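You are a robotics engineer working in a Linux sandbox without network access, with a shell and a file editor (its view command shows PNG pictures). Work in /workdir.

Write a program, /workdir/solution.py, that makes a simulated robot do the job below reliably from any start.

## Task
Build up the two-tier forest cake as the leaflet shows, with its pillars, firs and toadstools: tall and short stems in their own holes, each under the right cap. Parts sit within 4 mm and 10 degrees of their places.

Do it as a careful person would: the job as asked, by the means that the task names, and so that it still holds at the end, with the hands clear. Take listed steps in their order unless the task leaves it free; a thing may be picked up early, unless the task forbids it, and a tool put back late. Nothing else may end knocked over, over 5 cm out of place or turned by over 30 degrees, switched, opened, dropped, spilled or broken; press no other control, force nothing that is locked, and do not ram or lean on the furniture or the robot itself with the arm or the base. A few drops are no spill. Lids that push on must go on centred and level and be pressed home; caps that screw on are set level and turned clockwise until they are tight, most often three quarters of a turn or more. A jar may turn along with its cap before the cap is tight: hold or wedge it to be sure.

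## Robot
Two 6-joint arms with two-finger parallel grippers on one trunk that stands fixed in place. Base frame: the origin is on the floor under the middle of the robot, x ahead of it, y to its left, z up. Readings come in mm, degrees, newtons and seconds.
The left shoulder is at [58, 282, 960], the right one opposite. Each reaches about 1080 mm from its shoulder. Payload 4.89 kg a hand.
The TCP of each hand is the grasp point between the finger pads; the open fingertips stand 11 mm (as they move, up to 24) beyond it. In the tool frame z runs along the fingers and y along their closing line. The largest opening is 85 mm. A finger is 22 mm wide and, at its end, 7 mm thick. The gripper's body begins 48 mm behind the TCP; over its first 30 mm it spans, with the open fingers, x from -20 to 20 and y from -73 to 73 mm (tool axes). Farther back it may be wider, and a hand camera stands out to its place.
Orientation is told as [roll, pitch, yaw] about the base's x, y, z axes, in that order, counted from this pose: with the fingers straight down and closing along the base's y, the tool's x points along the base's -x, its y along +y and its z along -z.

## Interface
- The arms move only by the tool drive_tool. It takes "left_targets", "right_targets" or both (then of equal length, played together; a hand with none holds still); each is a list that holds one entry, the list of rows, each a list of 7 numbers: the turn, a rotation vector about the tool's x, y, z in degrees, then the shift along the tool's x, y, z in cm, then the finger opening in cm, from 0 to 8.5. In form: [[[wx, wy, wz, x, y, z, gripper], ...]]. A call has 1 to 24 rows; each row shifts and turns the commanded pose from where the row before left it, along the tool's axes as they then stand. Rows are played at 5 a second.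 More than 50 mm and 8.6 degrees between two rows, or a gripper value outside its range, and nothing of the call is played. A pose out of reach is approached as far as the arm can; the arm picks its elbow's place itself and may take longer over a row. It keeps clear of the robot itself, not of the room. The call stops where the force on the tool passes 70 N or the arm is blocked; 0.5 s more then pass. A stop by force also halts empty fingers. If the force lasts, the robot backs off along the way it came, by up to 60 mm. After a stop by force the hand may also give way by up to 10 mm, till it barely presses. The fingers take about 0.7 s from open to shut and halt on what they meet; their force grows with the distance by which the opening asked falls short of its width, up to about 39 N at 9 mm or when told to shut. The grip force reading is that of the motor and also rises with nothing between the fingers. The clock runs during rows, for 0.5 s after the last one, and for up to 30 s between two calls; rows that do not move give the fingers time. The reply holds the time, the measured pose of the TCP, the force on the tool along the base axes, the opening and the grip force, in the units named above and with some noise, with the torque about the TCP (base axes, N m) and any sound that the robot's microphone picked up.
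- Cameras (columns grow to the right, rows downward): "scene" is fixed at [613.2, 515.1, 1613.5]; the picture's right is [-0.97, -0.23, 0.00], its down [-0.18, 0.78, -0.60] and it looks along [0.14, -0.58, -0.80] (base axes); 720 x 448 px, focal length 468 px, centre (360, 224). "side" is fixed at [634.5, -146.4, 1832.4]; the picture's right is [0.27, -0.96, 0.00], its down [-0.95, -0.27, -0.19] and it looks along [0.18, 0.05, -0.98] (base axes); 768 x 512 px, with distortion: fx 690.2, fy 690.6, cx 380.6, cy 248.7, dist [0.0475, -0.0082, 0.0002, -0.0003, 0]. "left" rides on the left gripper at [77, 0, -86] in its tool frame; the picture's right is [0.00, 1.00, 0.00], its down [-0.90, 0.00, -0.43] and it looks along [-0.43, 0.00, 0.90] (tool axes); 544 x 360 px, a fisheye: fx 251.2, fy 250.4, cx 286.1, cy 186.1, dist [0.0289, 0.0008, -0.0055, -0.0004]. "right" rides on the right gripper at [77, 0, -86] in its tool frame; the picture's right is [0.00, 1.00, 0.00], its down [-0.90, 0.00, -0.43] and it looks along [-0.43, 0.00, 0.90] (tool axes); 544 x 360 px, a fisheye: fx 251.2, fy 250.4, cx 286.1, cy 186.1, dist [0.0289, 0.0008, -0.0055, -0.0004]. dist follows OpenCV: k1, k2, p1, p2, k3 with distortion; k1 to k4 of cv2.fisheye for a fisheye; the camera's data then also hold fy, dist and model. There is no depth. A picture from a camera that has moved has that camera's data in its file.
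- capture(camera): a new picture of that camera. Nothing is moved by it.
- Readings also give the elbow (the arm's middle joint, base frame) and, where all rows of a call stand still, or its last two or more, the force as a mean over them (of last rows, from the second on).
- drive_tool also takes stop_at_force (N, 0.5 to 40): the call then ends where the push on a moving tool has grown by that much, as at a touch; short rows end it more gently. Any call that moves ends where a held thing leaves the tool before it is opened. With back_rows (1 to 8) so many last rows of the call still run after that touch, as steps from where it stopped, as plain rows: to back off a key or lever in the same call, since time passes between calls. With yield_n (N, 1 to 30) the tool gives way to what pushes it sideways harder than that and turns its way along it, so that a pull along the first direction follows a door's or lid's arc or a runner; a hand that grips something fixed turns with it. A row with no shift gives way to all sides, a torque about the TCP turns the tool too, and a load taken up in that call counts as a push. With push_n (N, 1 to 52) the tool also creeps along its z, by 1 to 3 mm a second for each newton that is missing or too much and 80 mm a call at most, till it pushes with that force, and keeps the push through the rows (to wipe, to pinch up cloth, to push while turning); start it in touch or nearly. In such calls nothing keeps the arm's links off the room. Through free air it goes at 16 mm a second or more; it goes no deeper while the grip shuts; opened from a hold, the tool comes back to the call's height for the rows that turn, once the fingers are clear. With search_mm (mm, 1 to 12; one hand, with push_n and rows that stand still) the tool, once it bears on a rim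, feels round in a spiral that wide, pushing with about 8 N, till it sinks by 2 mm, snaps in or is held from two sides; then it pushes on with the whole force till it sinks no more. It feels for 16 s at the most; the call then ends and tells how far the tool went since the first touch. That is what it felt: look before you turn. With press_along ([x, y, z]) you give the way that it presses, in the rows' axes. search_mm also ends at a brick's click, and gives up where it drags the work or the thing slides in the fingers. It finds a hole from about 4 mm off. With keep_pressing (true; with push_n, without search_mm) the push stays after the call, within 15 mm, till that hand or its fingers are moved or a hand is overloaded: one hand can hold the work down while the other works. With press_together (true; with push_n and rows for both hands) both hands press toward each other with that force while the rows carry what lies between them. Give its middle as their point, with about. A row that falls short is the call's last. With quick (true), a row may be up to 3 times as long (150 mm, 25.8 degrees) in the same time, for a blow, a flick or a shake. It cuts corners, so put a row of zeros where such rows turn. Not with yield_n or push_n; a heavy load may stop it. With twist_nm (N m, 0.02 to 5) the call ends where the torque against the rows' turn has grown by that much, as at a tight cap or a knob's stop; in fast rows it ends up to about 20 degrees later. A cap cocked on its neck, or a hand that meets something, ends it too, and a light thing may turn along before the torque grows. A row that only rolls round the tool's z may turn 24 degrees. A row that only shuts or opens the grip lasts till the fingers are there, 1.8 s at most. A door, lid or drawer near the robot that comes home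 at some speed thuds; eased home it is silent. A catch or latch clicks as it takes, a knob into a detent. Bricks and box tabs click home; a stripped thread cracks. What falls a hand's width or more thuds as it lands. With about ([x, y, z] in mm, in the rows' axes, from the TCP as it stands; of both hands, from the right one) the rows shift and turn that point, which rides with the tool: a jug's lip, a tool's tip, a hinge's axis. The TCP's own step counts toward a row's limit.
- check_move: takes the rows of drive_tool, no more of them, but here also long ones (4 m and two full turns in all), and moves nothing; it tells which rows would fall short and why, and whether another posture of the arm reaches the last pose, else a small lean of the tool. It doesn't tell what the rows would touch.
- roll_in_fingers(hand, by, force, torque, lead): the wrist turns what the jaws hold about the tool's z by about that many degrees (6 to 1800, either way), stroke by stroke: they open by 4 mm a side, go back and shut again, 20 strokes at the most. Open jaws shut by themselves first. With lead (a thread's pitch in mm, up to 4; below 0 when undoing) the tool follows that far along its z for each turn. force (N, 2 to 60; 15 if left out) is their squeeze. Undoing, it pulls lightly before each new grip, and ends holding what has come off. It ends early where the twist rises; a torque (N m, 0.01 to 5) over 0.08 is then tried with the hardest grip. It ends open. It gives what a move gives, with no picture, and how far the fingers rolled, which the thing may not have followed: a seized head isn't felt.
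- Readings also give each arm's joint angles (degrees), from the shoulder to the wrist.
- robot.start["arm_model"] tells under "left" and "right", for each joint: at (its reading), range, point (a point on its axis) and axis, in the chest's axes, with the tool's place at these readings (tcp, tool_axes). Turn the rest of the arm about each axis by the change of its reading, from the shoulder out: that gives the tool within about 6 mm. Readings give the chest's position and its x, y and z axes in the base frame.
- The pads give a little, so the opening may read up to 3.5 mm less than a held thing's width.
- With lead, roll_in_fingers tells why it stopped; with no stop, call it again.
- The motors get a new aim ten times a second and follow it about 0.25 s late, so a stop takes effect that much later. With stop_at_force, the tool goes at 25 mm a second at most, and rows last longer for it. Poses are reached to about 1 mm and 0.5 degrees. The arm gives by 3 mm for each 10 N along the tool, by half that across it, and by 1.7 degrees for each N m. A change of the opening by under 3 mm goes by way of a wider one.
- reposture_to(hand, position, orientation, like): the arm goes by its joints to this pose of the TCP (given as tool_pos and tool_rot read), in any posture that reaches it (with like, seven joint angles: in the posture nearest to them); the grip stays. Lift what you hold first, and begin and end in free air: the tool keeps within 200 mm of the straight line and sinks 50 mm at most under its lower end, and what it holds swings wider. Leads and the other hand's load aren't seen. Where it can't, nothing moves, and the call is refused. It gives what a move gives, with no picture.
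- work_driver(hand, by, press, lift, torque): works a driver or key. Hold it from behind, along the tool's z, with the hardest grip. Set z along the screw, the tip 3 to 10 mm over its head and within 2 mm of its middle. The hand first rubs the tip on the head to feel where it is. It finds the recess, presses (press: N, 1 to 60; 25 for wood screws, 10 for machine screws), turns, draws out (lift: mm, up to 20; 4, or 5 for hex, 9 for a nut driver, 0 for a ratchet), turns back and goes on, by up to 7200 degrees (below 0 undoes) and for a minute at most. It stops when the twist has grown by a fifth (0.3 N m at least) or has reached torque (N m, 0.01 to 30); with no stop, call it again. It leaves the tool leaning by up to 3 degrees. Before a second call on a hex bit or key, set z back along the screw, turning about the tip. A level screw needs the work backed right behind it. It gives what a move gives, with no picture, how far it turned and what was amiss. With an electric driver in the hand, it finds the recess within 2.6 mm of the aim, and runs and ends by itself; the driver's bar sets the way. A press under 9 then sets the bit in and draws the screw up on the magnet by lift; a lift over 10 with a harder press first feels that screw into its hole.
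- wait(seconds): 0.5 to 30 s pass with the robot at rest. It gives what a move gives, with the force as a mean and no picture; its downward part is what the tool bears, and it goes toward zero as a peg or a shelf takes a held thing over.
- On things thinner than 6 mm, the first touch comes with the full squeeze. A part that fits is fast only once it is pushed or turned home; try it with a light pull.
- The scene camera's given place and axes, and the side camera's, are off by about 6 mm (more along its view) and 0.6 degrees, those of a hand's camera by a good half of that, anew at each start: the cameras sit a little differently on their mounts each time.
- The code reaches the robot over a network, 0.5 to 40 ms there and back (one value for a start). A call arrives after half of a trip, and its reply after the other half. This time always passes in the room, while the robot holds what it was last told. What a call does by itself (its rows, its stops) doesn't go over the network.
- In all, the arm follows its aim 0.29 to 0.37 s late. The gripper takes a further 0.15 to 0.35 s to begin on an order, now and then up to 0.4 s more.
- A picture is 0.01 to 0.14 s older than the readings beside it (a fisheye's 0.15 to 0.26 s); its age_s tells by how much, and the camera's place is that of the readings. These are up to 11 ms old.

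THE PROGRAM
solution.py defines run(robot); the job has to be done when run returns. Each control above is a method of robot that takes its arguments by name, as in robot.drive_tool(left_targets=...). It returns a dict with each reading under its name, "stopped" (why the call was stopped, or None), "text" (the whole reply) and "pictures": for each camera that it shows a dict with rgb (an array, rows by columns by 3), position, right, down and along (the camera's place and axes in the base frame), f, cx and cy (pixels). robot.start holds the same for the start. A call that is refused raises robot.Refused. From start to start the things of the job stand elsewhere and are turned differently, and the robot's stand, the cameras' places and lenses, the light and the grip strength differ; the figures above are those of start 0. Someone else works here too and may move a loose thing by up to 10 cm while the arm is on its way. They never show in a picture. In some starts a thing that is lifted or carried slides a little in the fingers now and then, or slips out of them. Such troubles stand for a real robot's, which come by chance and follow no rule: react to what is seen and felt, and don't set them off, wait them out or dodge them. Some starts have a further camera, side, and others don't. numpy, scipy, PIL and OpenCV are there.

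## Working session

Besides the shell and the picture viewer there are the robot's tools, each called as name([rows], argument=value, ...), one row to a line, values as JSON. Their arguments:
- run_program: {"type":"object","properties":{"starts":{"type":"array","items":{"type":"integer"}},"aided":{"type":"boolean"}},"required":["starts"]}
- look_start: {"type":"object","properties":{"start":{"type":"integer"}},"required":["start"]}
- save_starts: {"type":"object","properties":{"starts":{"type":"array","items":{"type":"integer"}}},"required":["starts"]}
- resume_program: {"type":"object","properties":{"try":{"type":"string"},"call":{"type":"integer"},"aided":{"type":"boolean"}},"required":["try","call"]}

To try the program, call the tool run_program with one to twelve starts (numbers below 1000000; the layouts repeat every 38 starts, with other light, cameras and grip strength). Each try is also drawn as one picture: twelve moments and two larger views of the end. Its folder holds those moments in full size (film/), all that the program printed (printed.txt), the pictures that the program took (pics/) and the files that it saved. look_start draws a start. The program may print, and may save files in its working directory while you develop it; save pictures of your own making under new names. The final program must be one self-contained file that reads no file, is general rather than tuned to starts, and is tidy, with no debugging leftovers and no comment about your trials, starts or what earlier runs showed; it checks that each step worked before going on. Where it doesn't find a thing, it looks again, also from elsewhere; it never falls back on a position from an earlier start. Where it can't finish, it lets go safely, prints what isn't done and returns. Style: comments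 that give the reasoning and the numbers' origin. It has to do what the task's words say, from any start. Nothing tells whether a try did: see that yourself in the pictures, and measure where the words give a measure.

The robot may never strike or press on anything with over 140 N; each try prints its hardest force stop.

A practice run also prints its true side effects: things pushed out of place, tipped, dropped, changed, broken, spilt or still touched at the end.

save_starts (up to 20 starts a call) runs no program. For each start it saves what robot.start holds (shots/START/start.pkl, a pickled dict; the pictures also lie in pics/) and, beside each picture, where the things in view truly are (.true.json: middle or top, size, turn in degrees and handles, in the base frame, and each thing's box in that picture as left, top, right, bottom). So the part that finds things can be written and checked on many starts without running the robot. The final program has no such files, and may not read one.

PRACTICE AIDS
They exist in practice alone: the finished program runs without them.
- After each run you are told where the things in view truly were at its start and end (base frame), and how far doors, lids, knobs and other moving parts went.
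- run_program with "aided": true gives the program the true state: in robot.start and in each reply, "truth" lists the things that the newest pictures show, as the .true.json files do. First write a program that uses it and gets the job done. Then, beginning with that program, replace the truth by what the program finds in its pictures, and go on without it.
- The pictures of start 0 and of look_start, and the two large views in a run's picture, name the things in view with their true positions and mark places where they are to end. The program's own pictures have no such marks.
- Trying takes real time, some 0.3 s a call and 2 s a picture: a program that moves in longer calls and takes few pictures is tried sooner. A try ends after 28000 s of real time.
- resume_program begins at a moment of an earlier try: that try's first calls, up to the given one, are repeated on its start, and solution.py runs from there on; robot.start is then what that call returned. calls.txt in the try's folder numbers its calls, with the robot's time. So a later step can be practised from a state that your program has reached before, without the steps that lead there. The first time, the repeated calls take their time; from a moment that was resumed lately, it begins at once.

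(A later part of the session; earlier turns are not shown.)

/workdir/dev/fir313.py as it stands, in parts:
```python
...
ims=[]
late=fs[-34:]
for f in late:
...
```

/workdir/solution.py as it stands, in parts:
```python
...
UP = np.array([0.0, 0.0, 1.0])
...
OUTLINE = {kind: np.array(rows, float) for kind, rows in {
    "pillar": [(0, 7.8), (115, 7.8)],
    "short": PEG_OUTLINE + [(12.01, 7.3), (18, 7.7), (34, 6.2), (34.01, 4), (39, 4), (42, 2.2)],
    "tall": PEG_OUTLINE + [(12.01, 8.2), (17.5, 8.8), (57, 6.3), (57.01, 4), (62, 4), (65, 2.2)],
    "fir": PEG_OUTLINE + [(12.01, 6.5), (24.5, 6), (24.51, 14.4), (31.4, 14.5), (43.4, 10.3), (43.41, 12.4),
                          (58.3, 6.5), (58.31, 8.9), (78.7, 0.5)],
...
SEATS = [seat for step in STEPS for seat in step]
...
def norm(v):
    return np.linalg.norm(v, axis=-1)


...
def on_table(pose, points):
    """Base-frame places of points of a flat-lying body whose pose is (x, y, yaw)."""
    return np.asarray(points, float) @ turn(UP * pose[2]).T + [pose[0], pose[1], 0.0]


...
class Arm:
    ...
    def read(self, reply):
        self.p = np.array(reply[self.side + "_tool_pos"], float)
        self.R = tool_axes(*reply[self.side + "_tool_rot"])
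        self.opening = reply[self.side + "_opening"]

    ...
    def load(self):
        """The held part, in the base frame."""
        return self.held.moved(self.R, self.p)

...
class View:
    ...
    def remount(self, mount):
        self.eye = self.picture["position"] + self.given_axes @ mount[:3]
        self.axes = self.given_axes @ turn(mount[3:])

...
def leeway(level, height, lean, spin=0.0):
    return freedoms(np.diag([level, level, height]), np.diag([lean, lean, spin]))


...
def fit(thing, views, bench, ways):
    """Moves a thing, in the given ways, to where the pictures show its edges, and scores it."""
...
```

```bash
cd /workdir && cmp solution.py final_v8.py && echo same && python3 dev/audit.py 037 038; for d in runs/03[5-8]_*; do cmp -s $d/solution.py solution.py || echo "other file in $d"; done; grep -H Trouble runs/03[5-8]_*/printed.txt | cut -c6-150
```

```text
same
317 [ 812.  -105.6  270.7] bro 0.7mm/0°/0.73 yel 1.4mm/1°/0.70 bro 1.3mm/1°/0.56 red 1.2mm/1°/0.54 yel 1.5mm/1°/0.74 fir 1.0mm/1°/0.50 fir 1.6mm/1°/0.52 fir 1.2mm/1°/0.44 fir 0.5mm/0°/0.44 tie 1.8mm/1°/0.56 red 1.5mm/1°/0.35
318 [812.1 -85.4 270. ] bro 0.9mm/0°/0.74 yel 0.7mm/2°/0.69 bro 0.8mm/1°/0.56 red 1.1mm/1°/0.56 yel 1.4mm/2°/0.74 fir 1.1mm/1°/0.49 fir 0.7mm/1°/0.51 fir 1.2mm/0°/0.44 fir 2.5mm/2°/0.41 tie 1.8mm/0°/0.53 red 1.8mm/0°/0.44
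  (drawn)
319 [778.9  20.9   8.1] bro 1.4mm/1°/0.54 yel 1.0mm/1°/0.68 bro 1.5mm/2°/0.60 red 1.0mm/3°/0.63 yel 0.6mm/1°/0.70 fir 1.1mm/1°/0.54 fir 1.6mm/1°/0.48 fir 0.9mm/0°/0.55 fir 1.9mm/1°/0.53 tie 2.0mm/1°/0.56 red 1.9mm/1°/0.43
320 [807.  -86.5 274.4] bro 0.8mm/1°/0.74 yel 0.9mm/1°/0.68 bro 0.8mm/2°/0.61 red 1.0mm/2°/0.52 yel 1.7mm/1°/0.61 fir 0.8mm/1°/0.47 fir 0.8mm/0°/0.54 fir 0.9mm/1°/0.51 fir 0.3mm/0°/0.38 tie 1.6mm/1°/0.57 red 2.2mm/1°/0.28
321 [837.7   2.9 273.1] bro 0.4mm/0°/0.75 yel 1.2mm/1°/0.57 bro 1.3mm/0°/0.57 red 1.2mm/2°/0.44 yel 1.0mm/1°/0.69 fir 1.4mm/1°/0.51 fir 0.9mm/1°/0.53 fir 0.5mm/1°/0.48 fir 0.9mm/0°/0.42 tie 1.5mm/0°/0.53 red 1.3mm/0°/0.32
322 [785.2 -74.6 274.2] bro 1.1mm/0°/0.71 yel 1.5mm/1°/0.68 bro 1.4mm/1°/0.57 red 1.3mm/0°/0.55 yel 1.4mm/2°/0.62 fir 0.8mm/1°/0.52 fir 0.5mm/0°/0.53 fir 1.1mm/2°/0.36 fir 1.1mm/0°/0.42 tie 1.3mm/0°/0.55 red 1.9mm/1°/0.42
323 [ 825.8 -121.2    4.1] bro 0.8mm/1°/0.68 yel 0.4mm/1°/0.65 bro 1.3mm/2°/0.59 red 1.0mm/1°/0.56 yel 1.0mm/3°/0.50 fir 1.1mm/1°/0.51 fir 1.2mm/0°/0.49 fir 1.4mm/2°/0.42 fir 0.7mm/1°/0.42 tie 1.8mm/1°/0.55 red 1.9mm/1°/0.48
324 [795.9 -34.8 271.1] bro 0.7mm/0°/0.74 yel 1.3mm/1°/0.70 bro 1.0mm/0°/0.55 red 1.0mm/1°/0.56 yel 1.1mm/1°/0.63 fir 0.9mm/1°/0.50 fir 0.7mm/0°/0.55 fir 0.5mm/0°/0.53 fir 1.0mm/1°/0.47 tie 1.7mm/1°/0.53 red 2.0mm/2°/0.35
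325 [809.7 -92.3 269.1] bro 1.2mm/0°/0.72 yel 0.6mm/1°/0.67 bro 1.4mm/1°/0.54 red 1.5mm/0°/0.56 yel 0.7mm/1°/0.70 fir 1.4mm/1°/0.48 fir 0.6mm/1°/0.55 fir 1.2mm/0°/0.45 fir 4.1mm/2°/0.35 tie 1.8mm/0°/0.54 red 2.3mm/1°/0.28
  (drawn)
327 [790.1 -93.6   5.7] bro 1.5mm/1°/0.66 yel 1.3mm/1°/0.63 bro 1.6mm/2°/0.63 red 1.4mm/1°/0.57 yel 1.7mm/1°/0.56 fir 1.2mm/0°/0.57 fir 1.3mm/0°/0.53 fir 0.5mm/1°/0.42 fir 1.2mm/0°/0.48 tie 1.9mm/0°/0.51 red 2.2mm/1°/0.41
332 [895.3 -53.7 271.8] bro 0.9mm/0°/0.74 yel 1.4mm/1°/0.65 bro 1.1mm/1°/0.47 red 1.0mm/1°/0.44 yel 0.9mm/1°/0.64 fir 1.2mm/0°/0.50 fir 1.5mm/1°/0.51 fir 1.4mm/0°/0.42 fir 1.0mm/0°/0.50 tie 1.7mm/0°/0.53 red 1.4mm/0°/0.40
333 [810.1 -96.2 270.2] bro 1.1mm/0°/0.73 yel 1.0mm/1°/0.68 bro 1.2mm/1°/0.61 red 1.6mm/2°/0.55 yel 0.7mm/1°/0.75 fir 1.8mm/1°/0.46 fir 0.8mm/1°/0.52 fir 1.0mm/1°/0.46 fir 2.5mm/2°/0.41 tie 1.6mm/0°/0.56 red 2.8mm/1°/0.43
334 [ 872.8 -128.5  267.3] bro 1.5mm/0°/0.72 yel 1.4mm/0°/0.56 bro 0.8mm/1°/0.68 red 0.6mm/1°/0.43 yel 1.1mm/1°/0.63 fir 1.1mm/1°/0.44 fir 0.9mm/0°/0.53 fir 0.7mm/1°/0.48 fir 0.8mm/0°/0.46 tie 0.8mm/0°/0.58 red 0.8mm/1°/0.48
336 [823.8 -70.6 268. ] bro 0.5mm/0°/0.75 yel 1.3mm/1°/0.65 bro 0.9mm/0°/0.58 red 1.2mm/1°/0.58 yel 2.1mm/2°/0.75 fir 1.1mm/0°/0.51 fir 0.9mm/0°/0.54 fir 0.7mm/1°/0.50 fir 1.0mm/1°/0.49 tie 1.3mm/0°/0.53 red 1.2mm/1°/0.51
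337 [813.  -77.8 272.2] bro 0.4mm/0°/0.71 yel 1.4mm/2°/0.68 bro 1.3mm/0°/0.54 red 1.3mm/0°/0.55 yel 1.9mm/1°/0.68 fir 1.4mm/1°/0.50 fir 0.7mm/1°/0.52 fir 1.2mm/1°/0.40 fir 1.5mm/0°/0.42 tie 1.5mm/0°/0.54 red 2.4mm/1°/0.35
  (drawn)
341 [817.3 -35.6 188.7] bro 1.1mm/1°/0.76 yel 0.5mm/2°/0.73 bro 0.4mm/1°/0.67 red 0.5mm/1°/0.60 yel 1.2mm/2°/0.70 fir 1.1mm/1°/0.55 fir 1.7mm/1°/0.53 fir 1.0mm/1°/0.54 fir 1.4mm/0°/0.43 tie 1.7mm/0°/0.49 red 1.8mm/1°/0.47
035_start290/printed.txt:Trouble: the right arm did not get to its goal: stopped in row 7 (right hand): the held thing left the tool; the command
035_start290/printed.txt:Trouble: the red has slipped out of the fingers
035_start291/printed.txt:Trouble: the fingers shut to 8.0 mm on a short
035_start292/printed.txt:Trouble: a short is no longer where it was
035_start297/printed.txt:Trouble: the fingers shut to 0.0 mm on a red
035_start301/printed.txt:Trouble: the yellow lies otherwise than it seemed, and needs another grip
036_start304/printed.txt:Trouble: there is no room for the hand at the fir's place
036_start304/printed.txt:Trouble: a red is no longer where it was
036_start307/printed.txt:Trouble: the right arm did not get to its goal: stopped in row 8 (right hand): the held thing left the tool; the command
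036_start307/printed.txt:Trouble: the tier has slipped out of the fingers
036_start313/printed.txt:Trouble: the right arm did not get to its goal: stopped in row 8 (right hand): the held thing left the tool; the command
036_start313/printed.txt:Trouble: the yellow has slipped out of the fingers
037_start321/printed.txt:Trouble: a short is no longer where it was
037_start325/printed.txt:Trouble: a tier is no longer where it was
037_start327/printed.txt:Trouble: no grip has room for a tall
037_start333/printed.txt:Trouble: a red is no longer where it was
038_start337/printed.txt:Trouble: a red is no longer where it was
```

View /workdir/v/a.png

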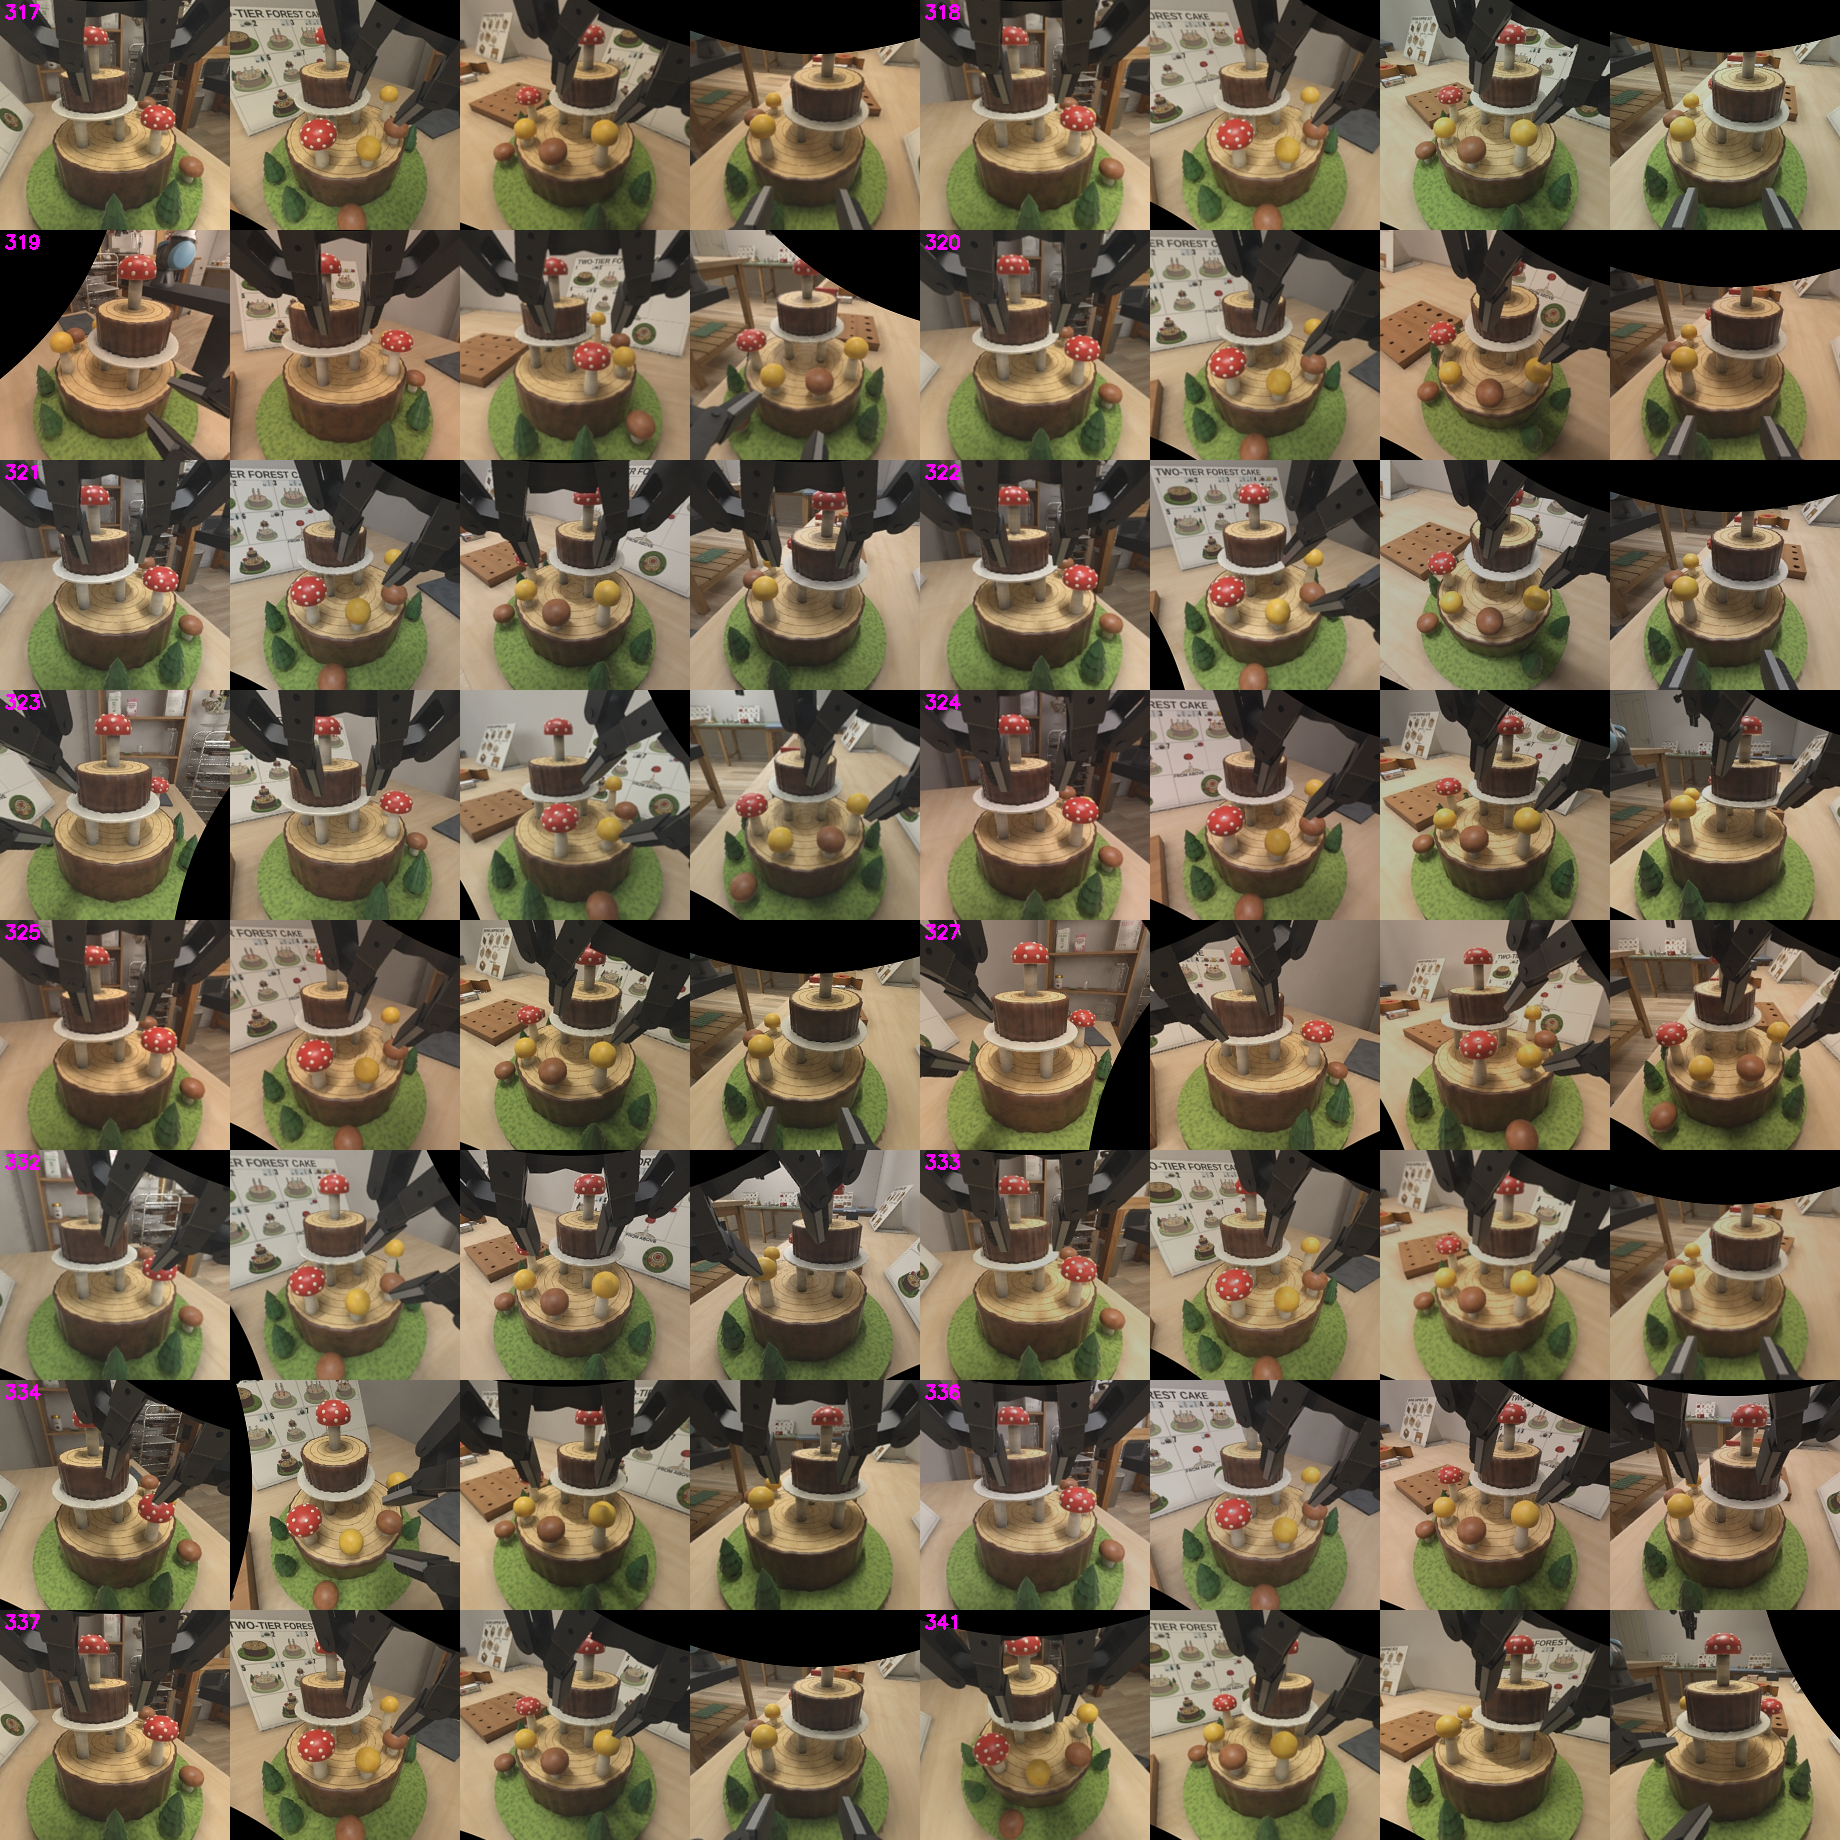

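```bash
cd /workdir && sed -e 's/036_start313/037_start325/' -e 's/FIRS\[2\]/FIRS[3]/' -e '/^for names in/,$d' -e 's/fs\[-34:\]/fs[-40:]/' dev/fir313.py > dev/fir325.py && python3 dev/fir325.py
cat > dev/truth037.py <<'EOF'
exec(open('/workdir/solution.py').read())
R={317:((812,-105,-89),[(814,-133,815),(813,-78,815),(870,-77,815),(870,-133,815),(842,-106,912),(778,-32,841),(842,-106,965),(713,-24,765),(780,-179,877),(736,-136,830),(713,-24,788),(780,-179,841),(737,-76,854),(737,-76,830),(736,-136,853)]),
318:((813,-85,-90),[(870,-113,815),(815,-57,815),(870,-57,815),(815,-113,815),(844,-85,912),(779,-12,841),(844,-85,965),(737,-55,830),(780,-159,877),(737,-116,830),(715,-4,788),(780,-159,841),(737,-55,854),(715,-3,765),(737,-116,853)]),
319:((779,21,8),[(798,83,815),(806,28,815),(743,75,815),(752,19,815),(774,52,912),(711,-22,841),(712,-21,876),(819,-48,830),(760,-57,854),(712,-88,765),(819,-48,853),(857,-1,841),(857,-1,877),(761,-57,830),(713,-88,788)]),
320:((807,-87,-85),[(867,-111,815),(863,-55,815),(807,-59,815),(811,-116,815),(837,-85,912),(768,-16,841),(768,-15,876),(703,-13,765),(730,-62,854),(735,-123,830),(704,-13,788),(780,-164,841),(780,-164,877),(730,-62,830),(735,-124,853)]),
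321:((837,2,-87),[(897,-22,815),(841,-26,815),(838,31,815),(893,33,815),(867,4,912),(800,74,841),(800,74,876),(735,79,765),(809,-73,877),(764,-33,830),(763,-33,853),(809,-73,841),(761,29,854),(761,29,830),(735,79,788)]),
322:((785,-74,-86),[(845,-98,815),(841,-43,815),(785,-46,815),(789,-102,816),(815,-73,912),(748,-2,841),(748,-3,876),(681,1,765),(757,-149,877),(712,-109,830),(681,0,788),(758,-150,841),(709,-49,854),(709,-49,830),(713,-109,853)]),
323:((826,-122,4),[(850,-62,815),(794,-67,815),(798,-122,815),(854,-118,815),(825,-91,912),(755,-160,841),(756,-160,876),(802,-199,830),(801,-199,854),(751,-226,765),(750,-225,788),(902,-150,841),(901,-150,877),(863,-194,830),(863,-194,853)]),
324:((795,-36,-89),[(854,-63,815),(852,-7,815),(797,-8,815),(798,-63,815),(824,-35,912),(761,38,841),(761,38,876),(696,45,765),(765,-110,877),(721,-67,830),(721,-66,853),(764,-110,841),(720,-7,854),(720,-7,830),(697,45,788)]),
325:((810,-93,-91),[(868,-122,815),(868,-66,815),(812,-65,815),(812,-121,815),(839,-94,912),(778,-18,841),(839,-93,965),(734,-122,830),(736,-61,854),(713,-8,765),(712,-8,788),(775,-165,841),(775,-165,877),(735,-61,830),(734,-122,853)]),
327:((789,-93,6),[(756,-38,815),(811,-32,815),(816,-89,815),(762,-94,815),(786,-64,912),(720,-133,841),(786,-64,965),(767,-171,830),(867,-118,877),(828,-165,830),(717,-199,788),(867,-119,841),(768,-171,854),(717,-199,765),(828,-164,853)]),
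332:((895,-54,-88),[(897,-81,815),(896,-27,815),(951,-24,815),(953,-80,815),(925,-53,912),(859,19,841),(925,-53,965),(821,-87,830),(818,-26,854),(819,-26,830),(795,25,788),(864,-129,841),(865,-129,877),(794,25,765),(822,-87,853)]),
333:((810,-96,-90),[(812,-124,815),(812,-68,815),(868,-68,815),(868,-123,815),(839,-95,912),(777,-21,841),(777,-21,876),(712,-13,765),(736,-66,854),(735,-126,830),(712,-13,788),(777,-170,841),(777,-170,877),(735,-65,830),(735,-125,853)]),
336:((824,-71,-92),[(882,-101,815),(883,-45,815),(827,-42,815),(825,-99,815),(853,-71,912),(793,4,841),(854,-72,965),(730,15,765),(750,-37,854),(750,-37,830),(749,-99,853),(790,-144,841),(790,-145,877),(748,-99,830),(730,14,788)]),
337:((813,-77,-88),[(872,-103,815),(870,-47,815),(814,-49,815),(816,-105,815),(843,-77,912),(777,-5,841),(777,-5,876),(712,1,765),(738,-49,854),(739,-110,830),(739,-109,853),(784,-152,841),(784,-152,877),(737,-49,830),(713,1,788)]),
341:((817,-36,-171),[(798,-97,815),(854,-88,815),(790,-42,815),(845,-33,815),(823,-66,912),(739,-15,841),(885,9,876),(835,43,830),(836,43,854),(776,34,830),(776,35,853),(885,8,841),(740,-14,877),(883,75,765),(883,75,788)]),
334:((873,-128,-93),[(877,-100,815),(874,-156,815),(932,-102,815),(930,-159,815),(903,-130,912),(843,-53,841),(903,-130,965),(778,-42,765),(837,-201,877),(797,-155,830),(777,-42,788),(837,-201,841),(799,-93,854),(799,-94,830),(797,-155,853)])}
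for k,(c,ps) in R.items():
    mids=np.array([on_table(np.array(c,float),s.foot)+UP*OUTLINE[s.kind][-1,0]/2 for s in SEATS])
    print(k,round(max(norm(mids-np.array(p)).min() for p in ps),1),end=';  ')
EOF
python3 dev/truth037.py
```

```text
[851.2  28.8 743.8] [-0.1  1.1  0.9] 1.426814117084675 0.4814384164616909 score at the nominal place 0.43110806848
[780.7  32.4 743.8] [-0.4 -0.2  0.3] 0.5063262774812488 0.5458150611104844 score at the nominal place 0.5347665411766769
[ 729.4 -191.9  743.8] [-0.1 -0.9 -0.8] 0.09389693442548683 0.4493391072416401 score at the nominal place 0.41438835181511646
[ 803.3 -220.1  743.8] [ 2.2 -1.1 -3.2] 1.9114936308347008 0.3549841568404974 score at the nominal place 0.2383716808557152
317 1.6;  318 1.5;  319 1.9;  320 1.9;  321 1.3;  322 1.3;  323 1.7;  324 1.7;  325 1.7;  327 1.4;  332 1.4;  333 1.4;  336 1.9;  337 1.4;  341 1.7;  334 2.7;  
```

View /workdir/v/a.png

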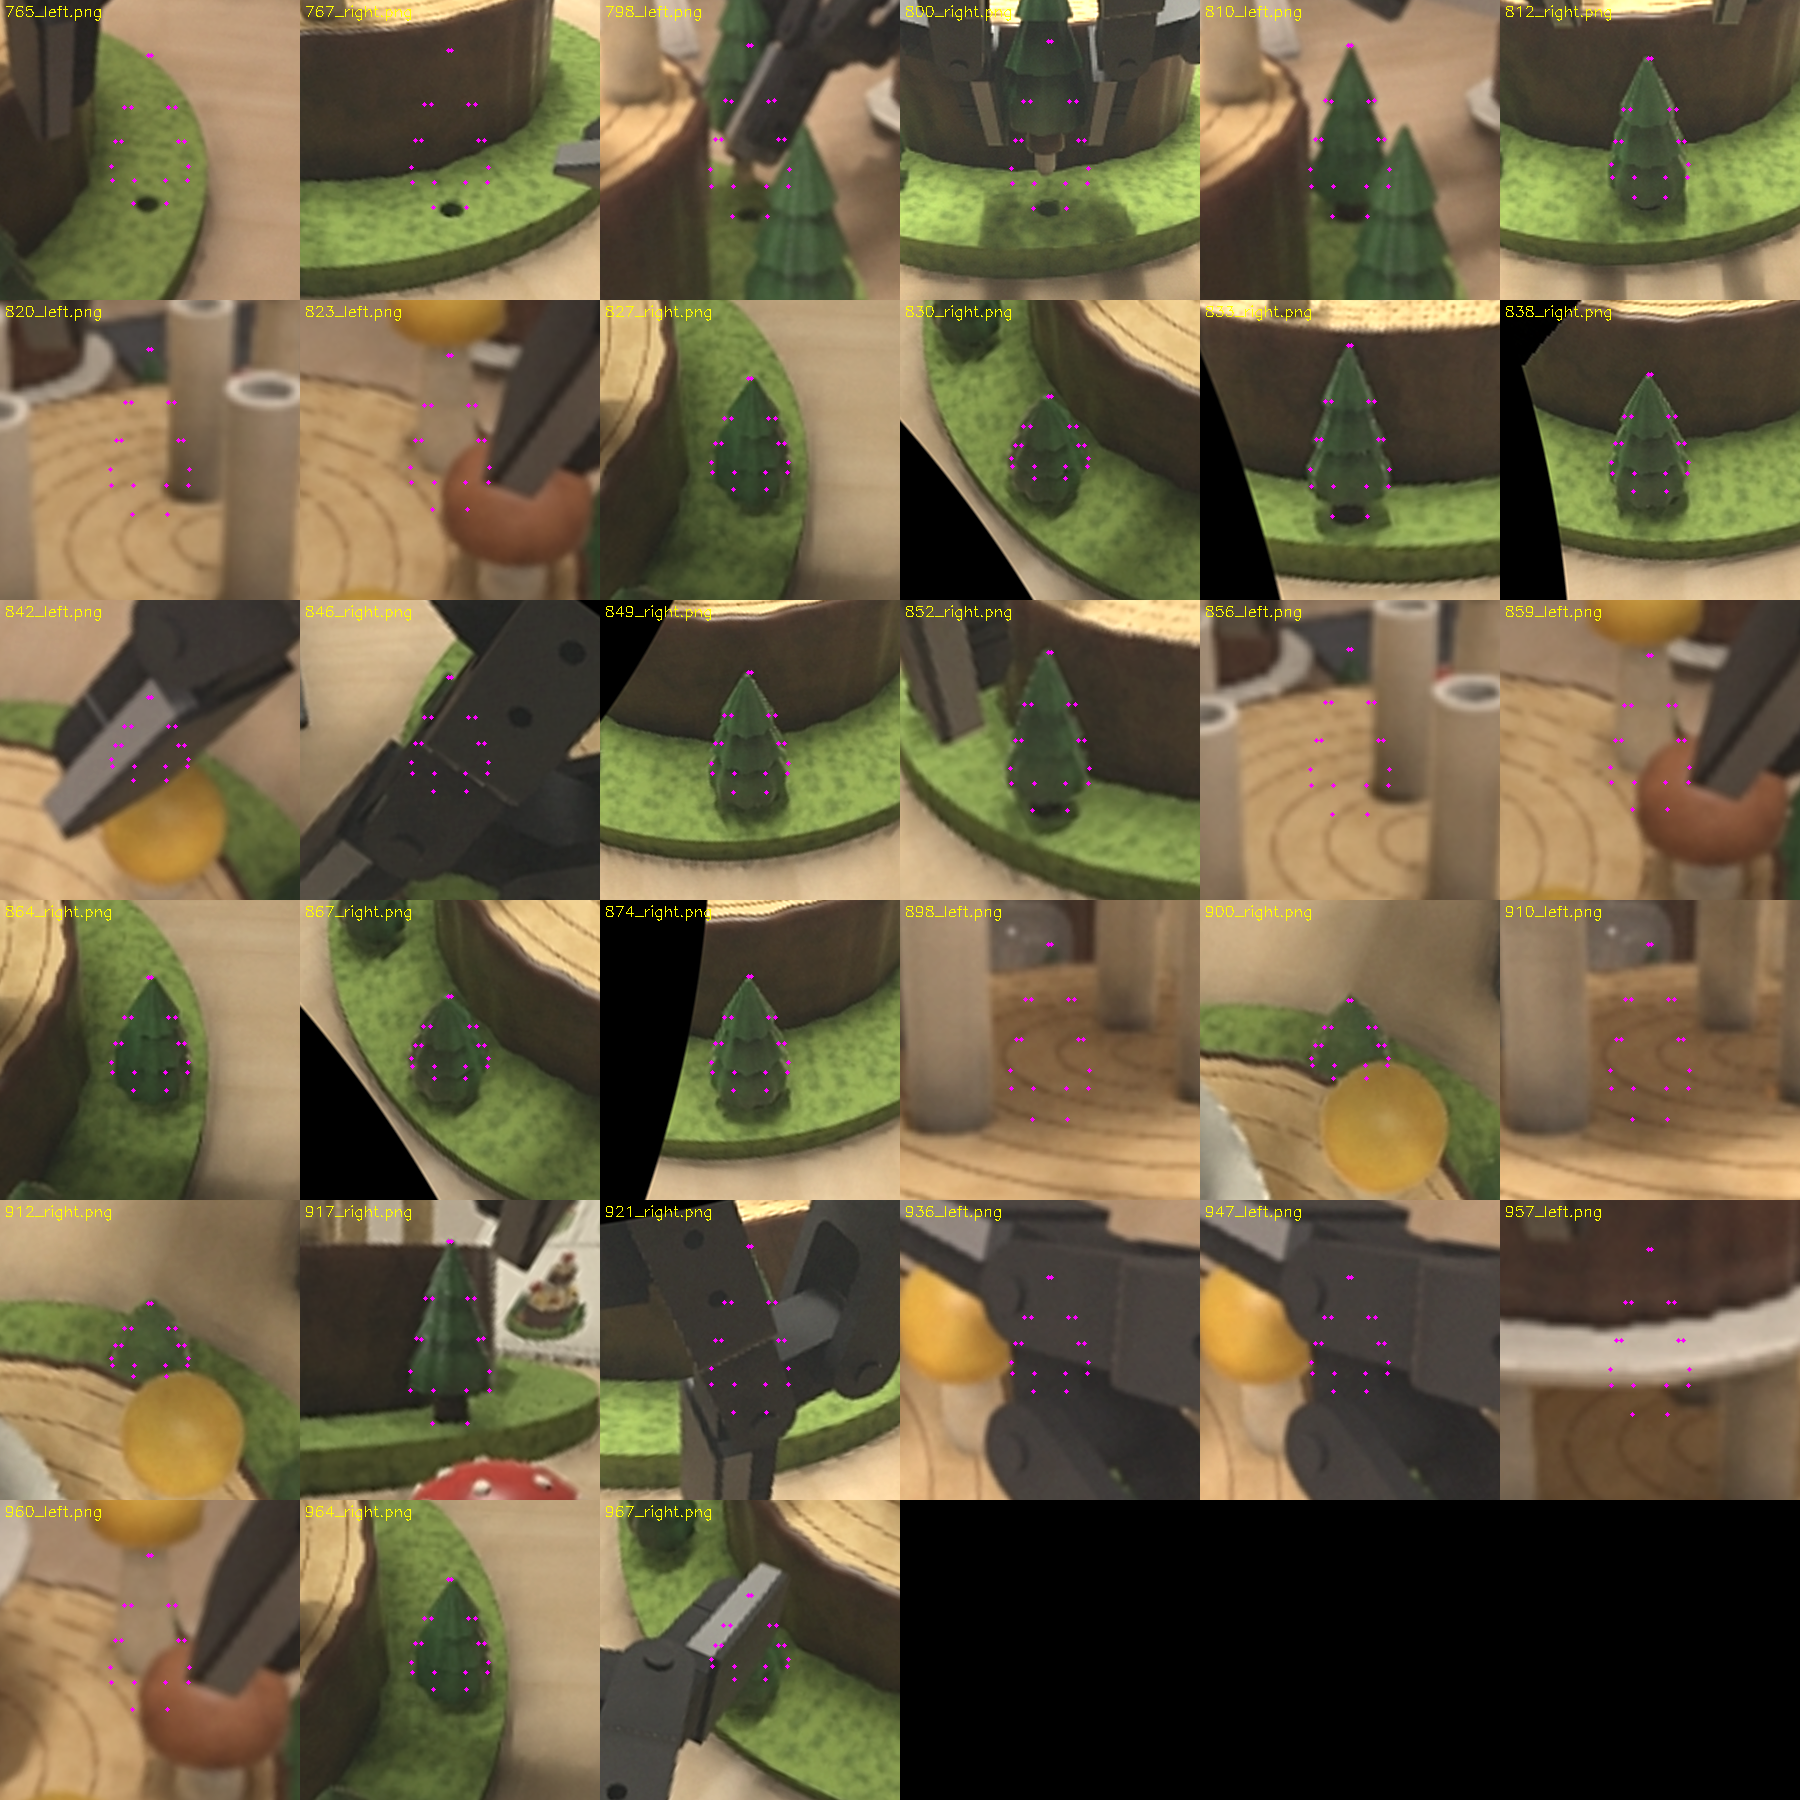

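```bash
cd /workdir && cat >> dev/fir325.py <<'EOF'
for names in (['810_left','812_right'],['864_right','867_right','874_right'],['917_right','964_right']):
    vs=[]
    for n in names:
        v=load(f'{d}/pics/{n}.png');v.remount(arms[n.split('_')[1]].mount);vs.append(v)
    p=fit(g,vs,B,leeway(2.5,2.5,4));print(names,p.middle-g.middle,round(float(norm(p.middle-g.middle)),1),round(float(p.lean),1),round(float(p.score),2))
EOF
python3 dev/fir325.py | tail -3; grep -nE "open\(|pickle|imwrite|imread|truth|np\.save|np\.load" solution.py | head; cmp solution.py final_v8.py && echo same
```

```text
['810_left', '812_right'] [-1.  -0.3  0.3] 1.1 1.2 0.53
['864_right', '867_right', '874_right'] [-0.4 -0.9  0.6] 1.1 0.2 0.52
['917_right', '964_right'] [-0.7 -1.   1. ] 1.6 0.4 0.47
same
```

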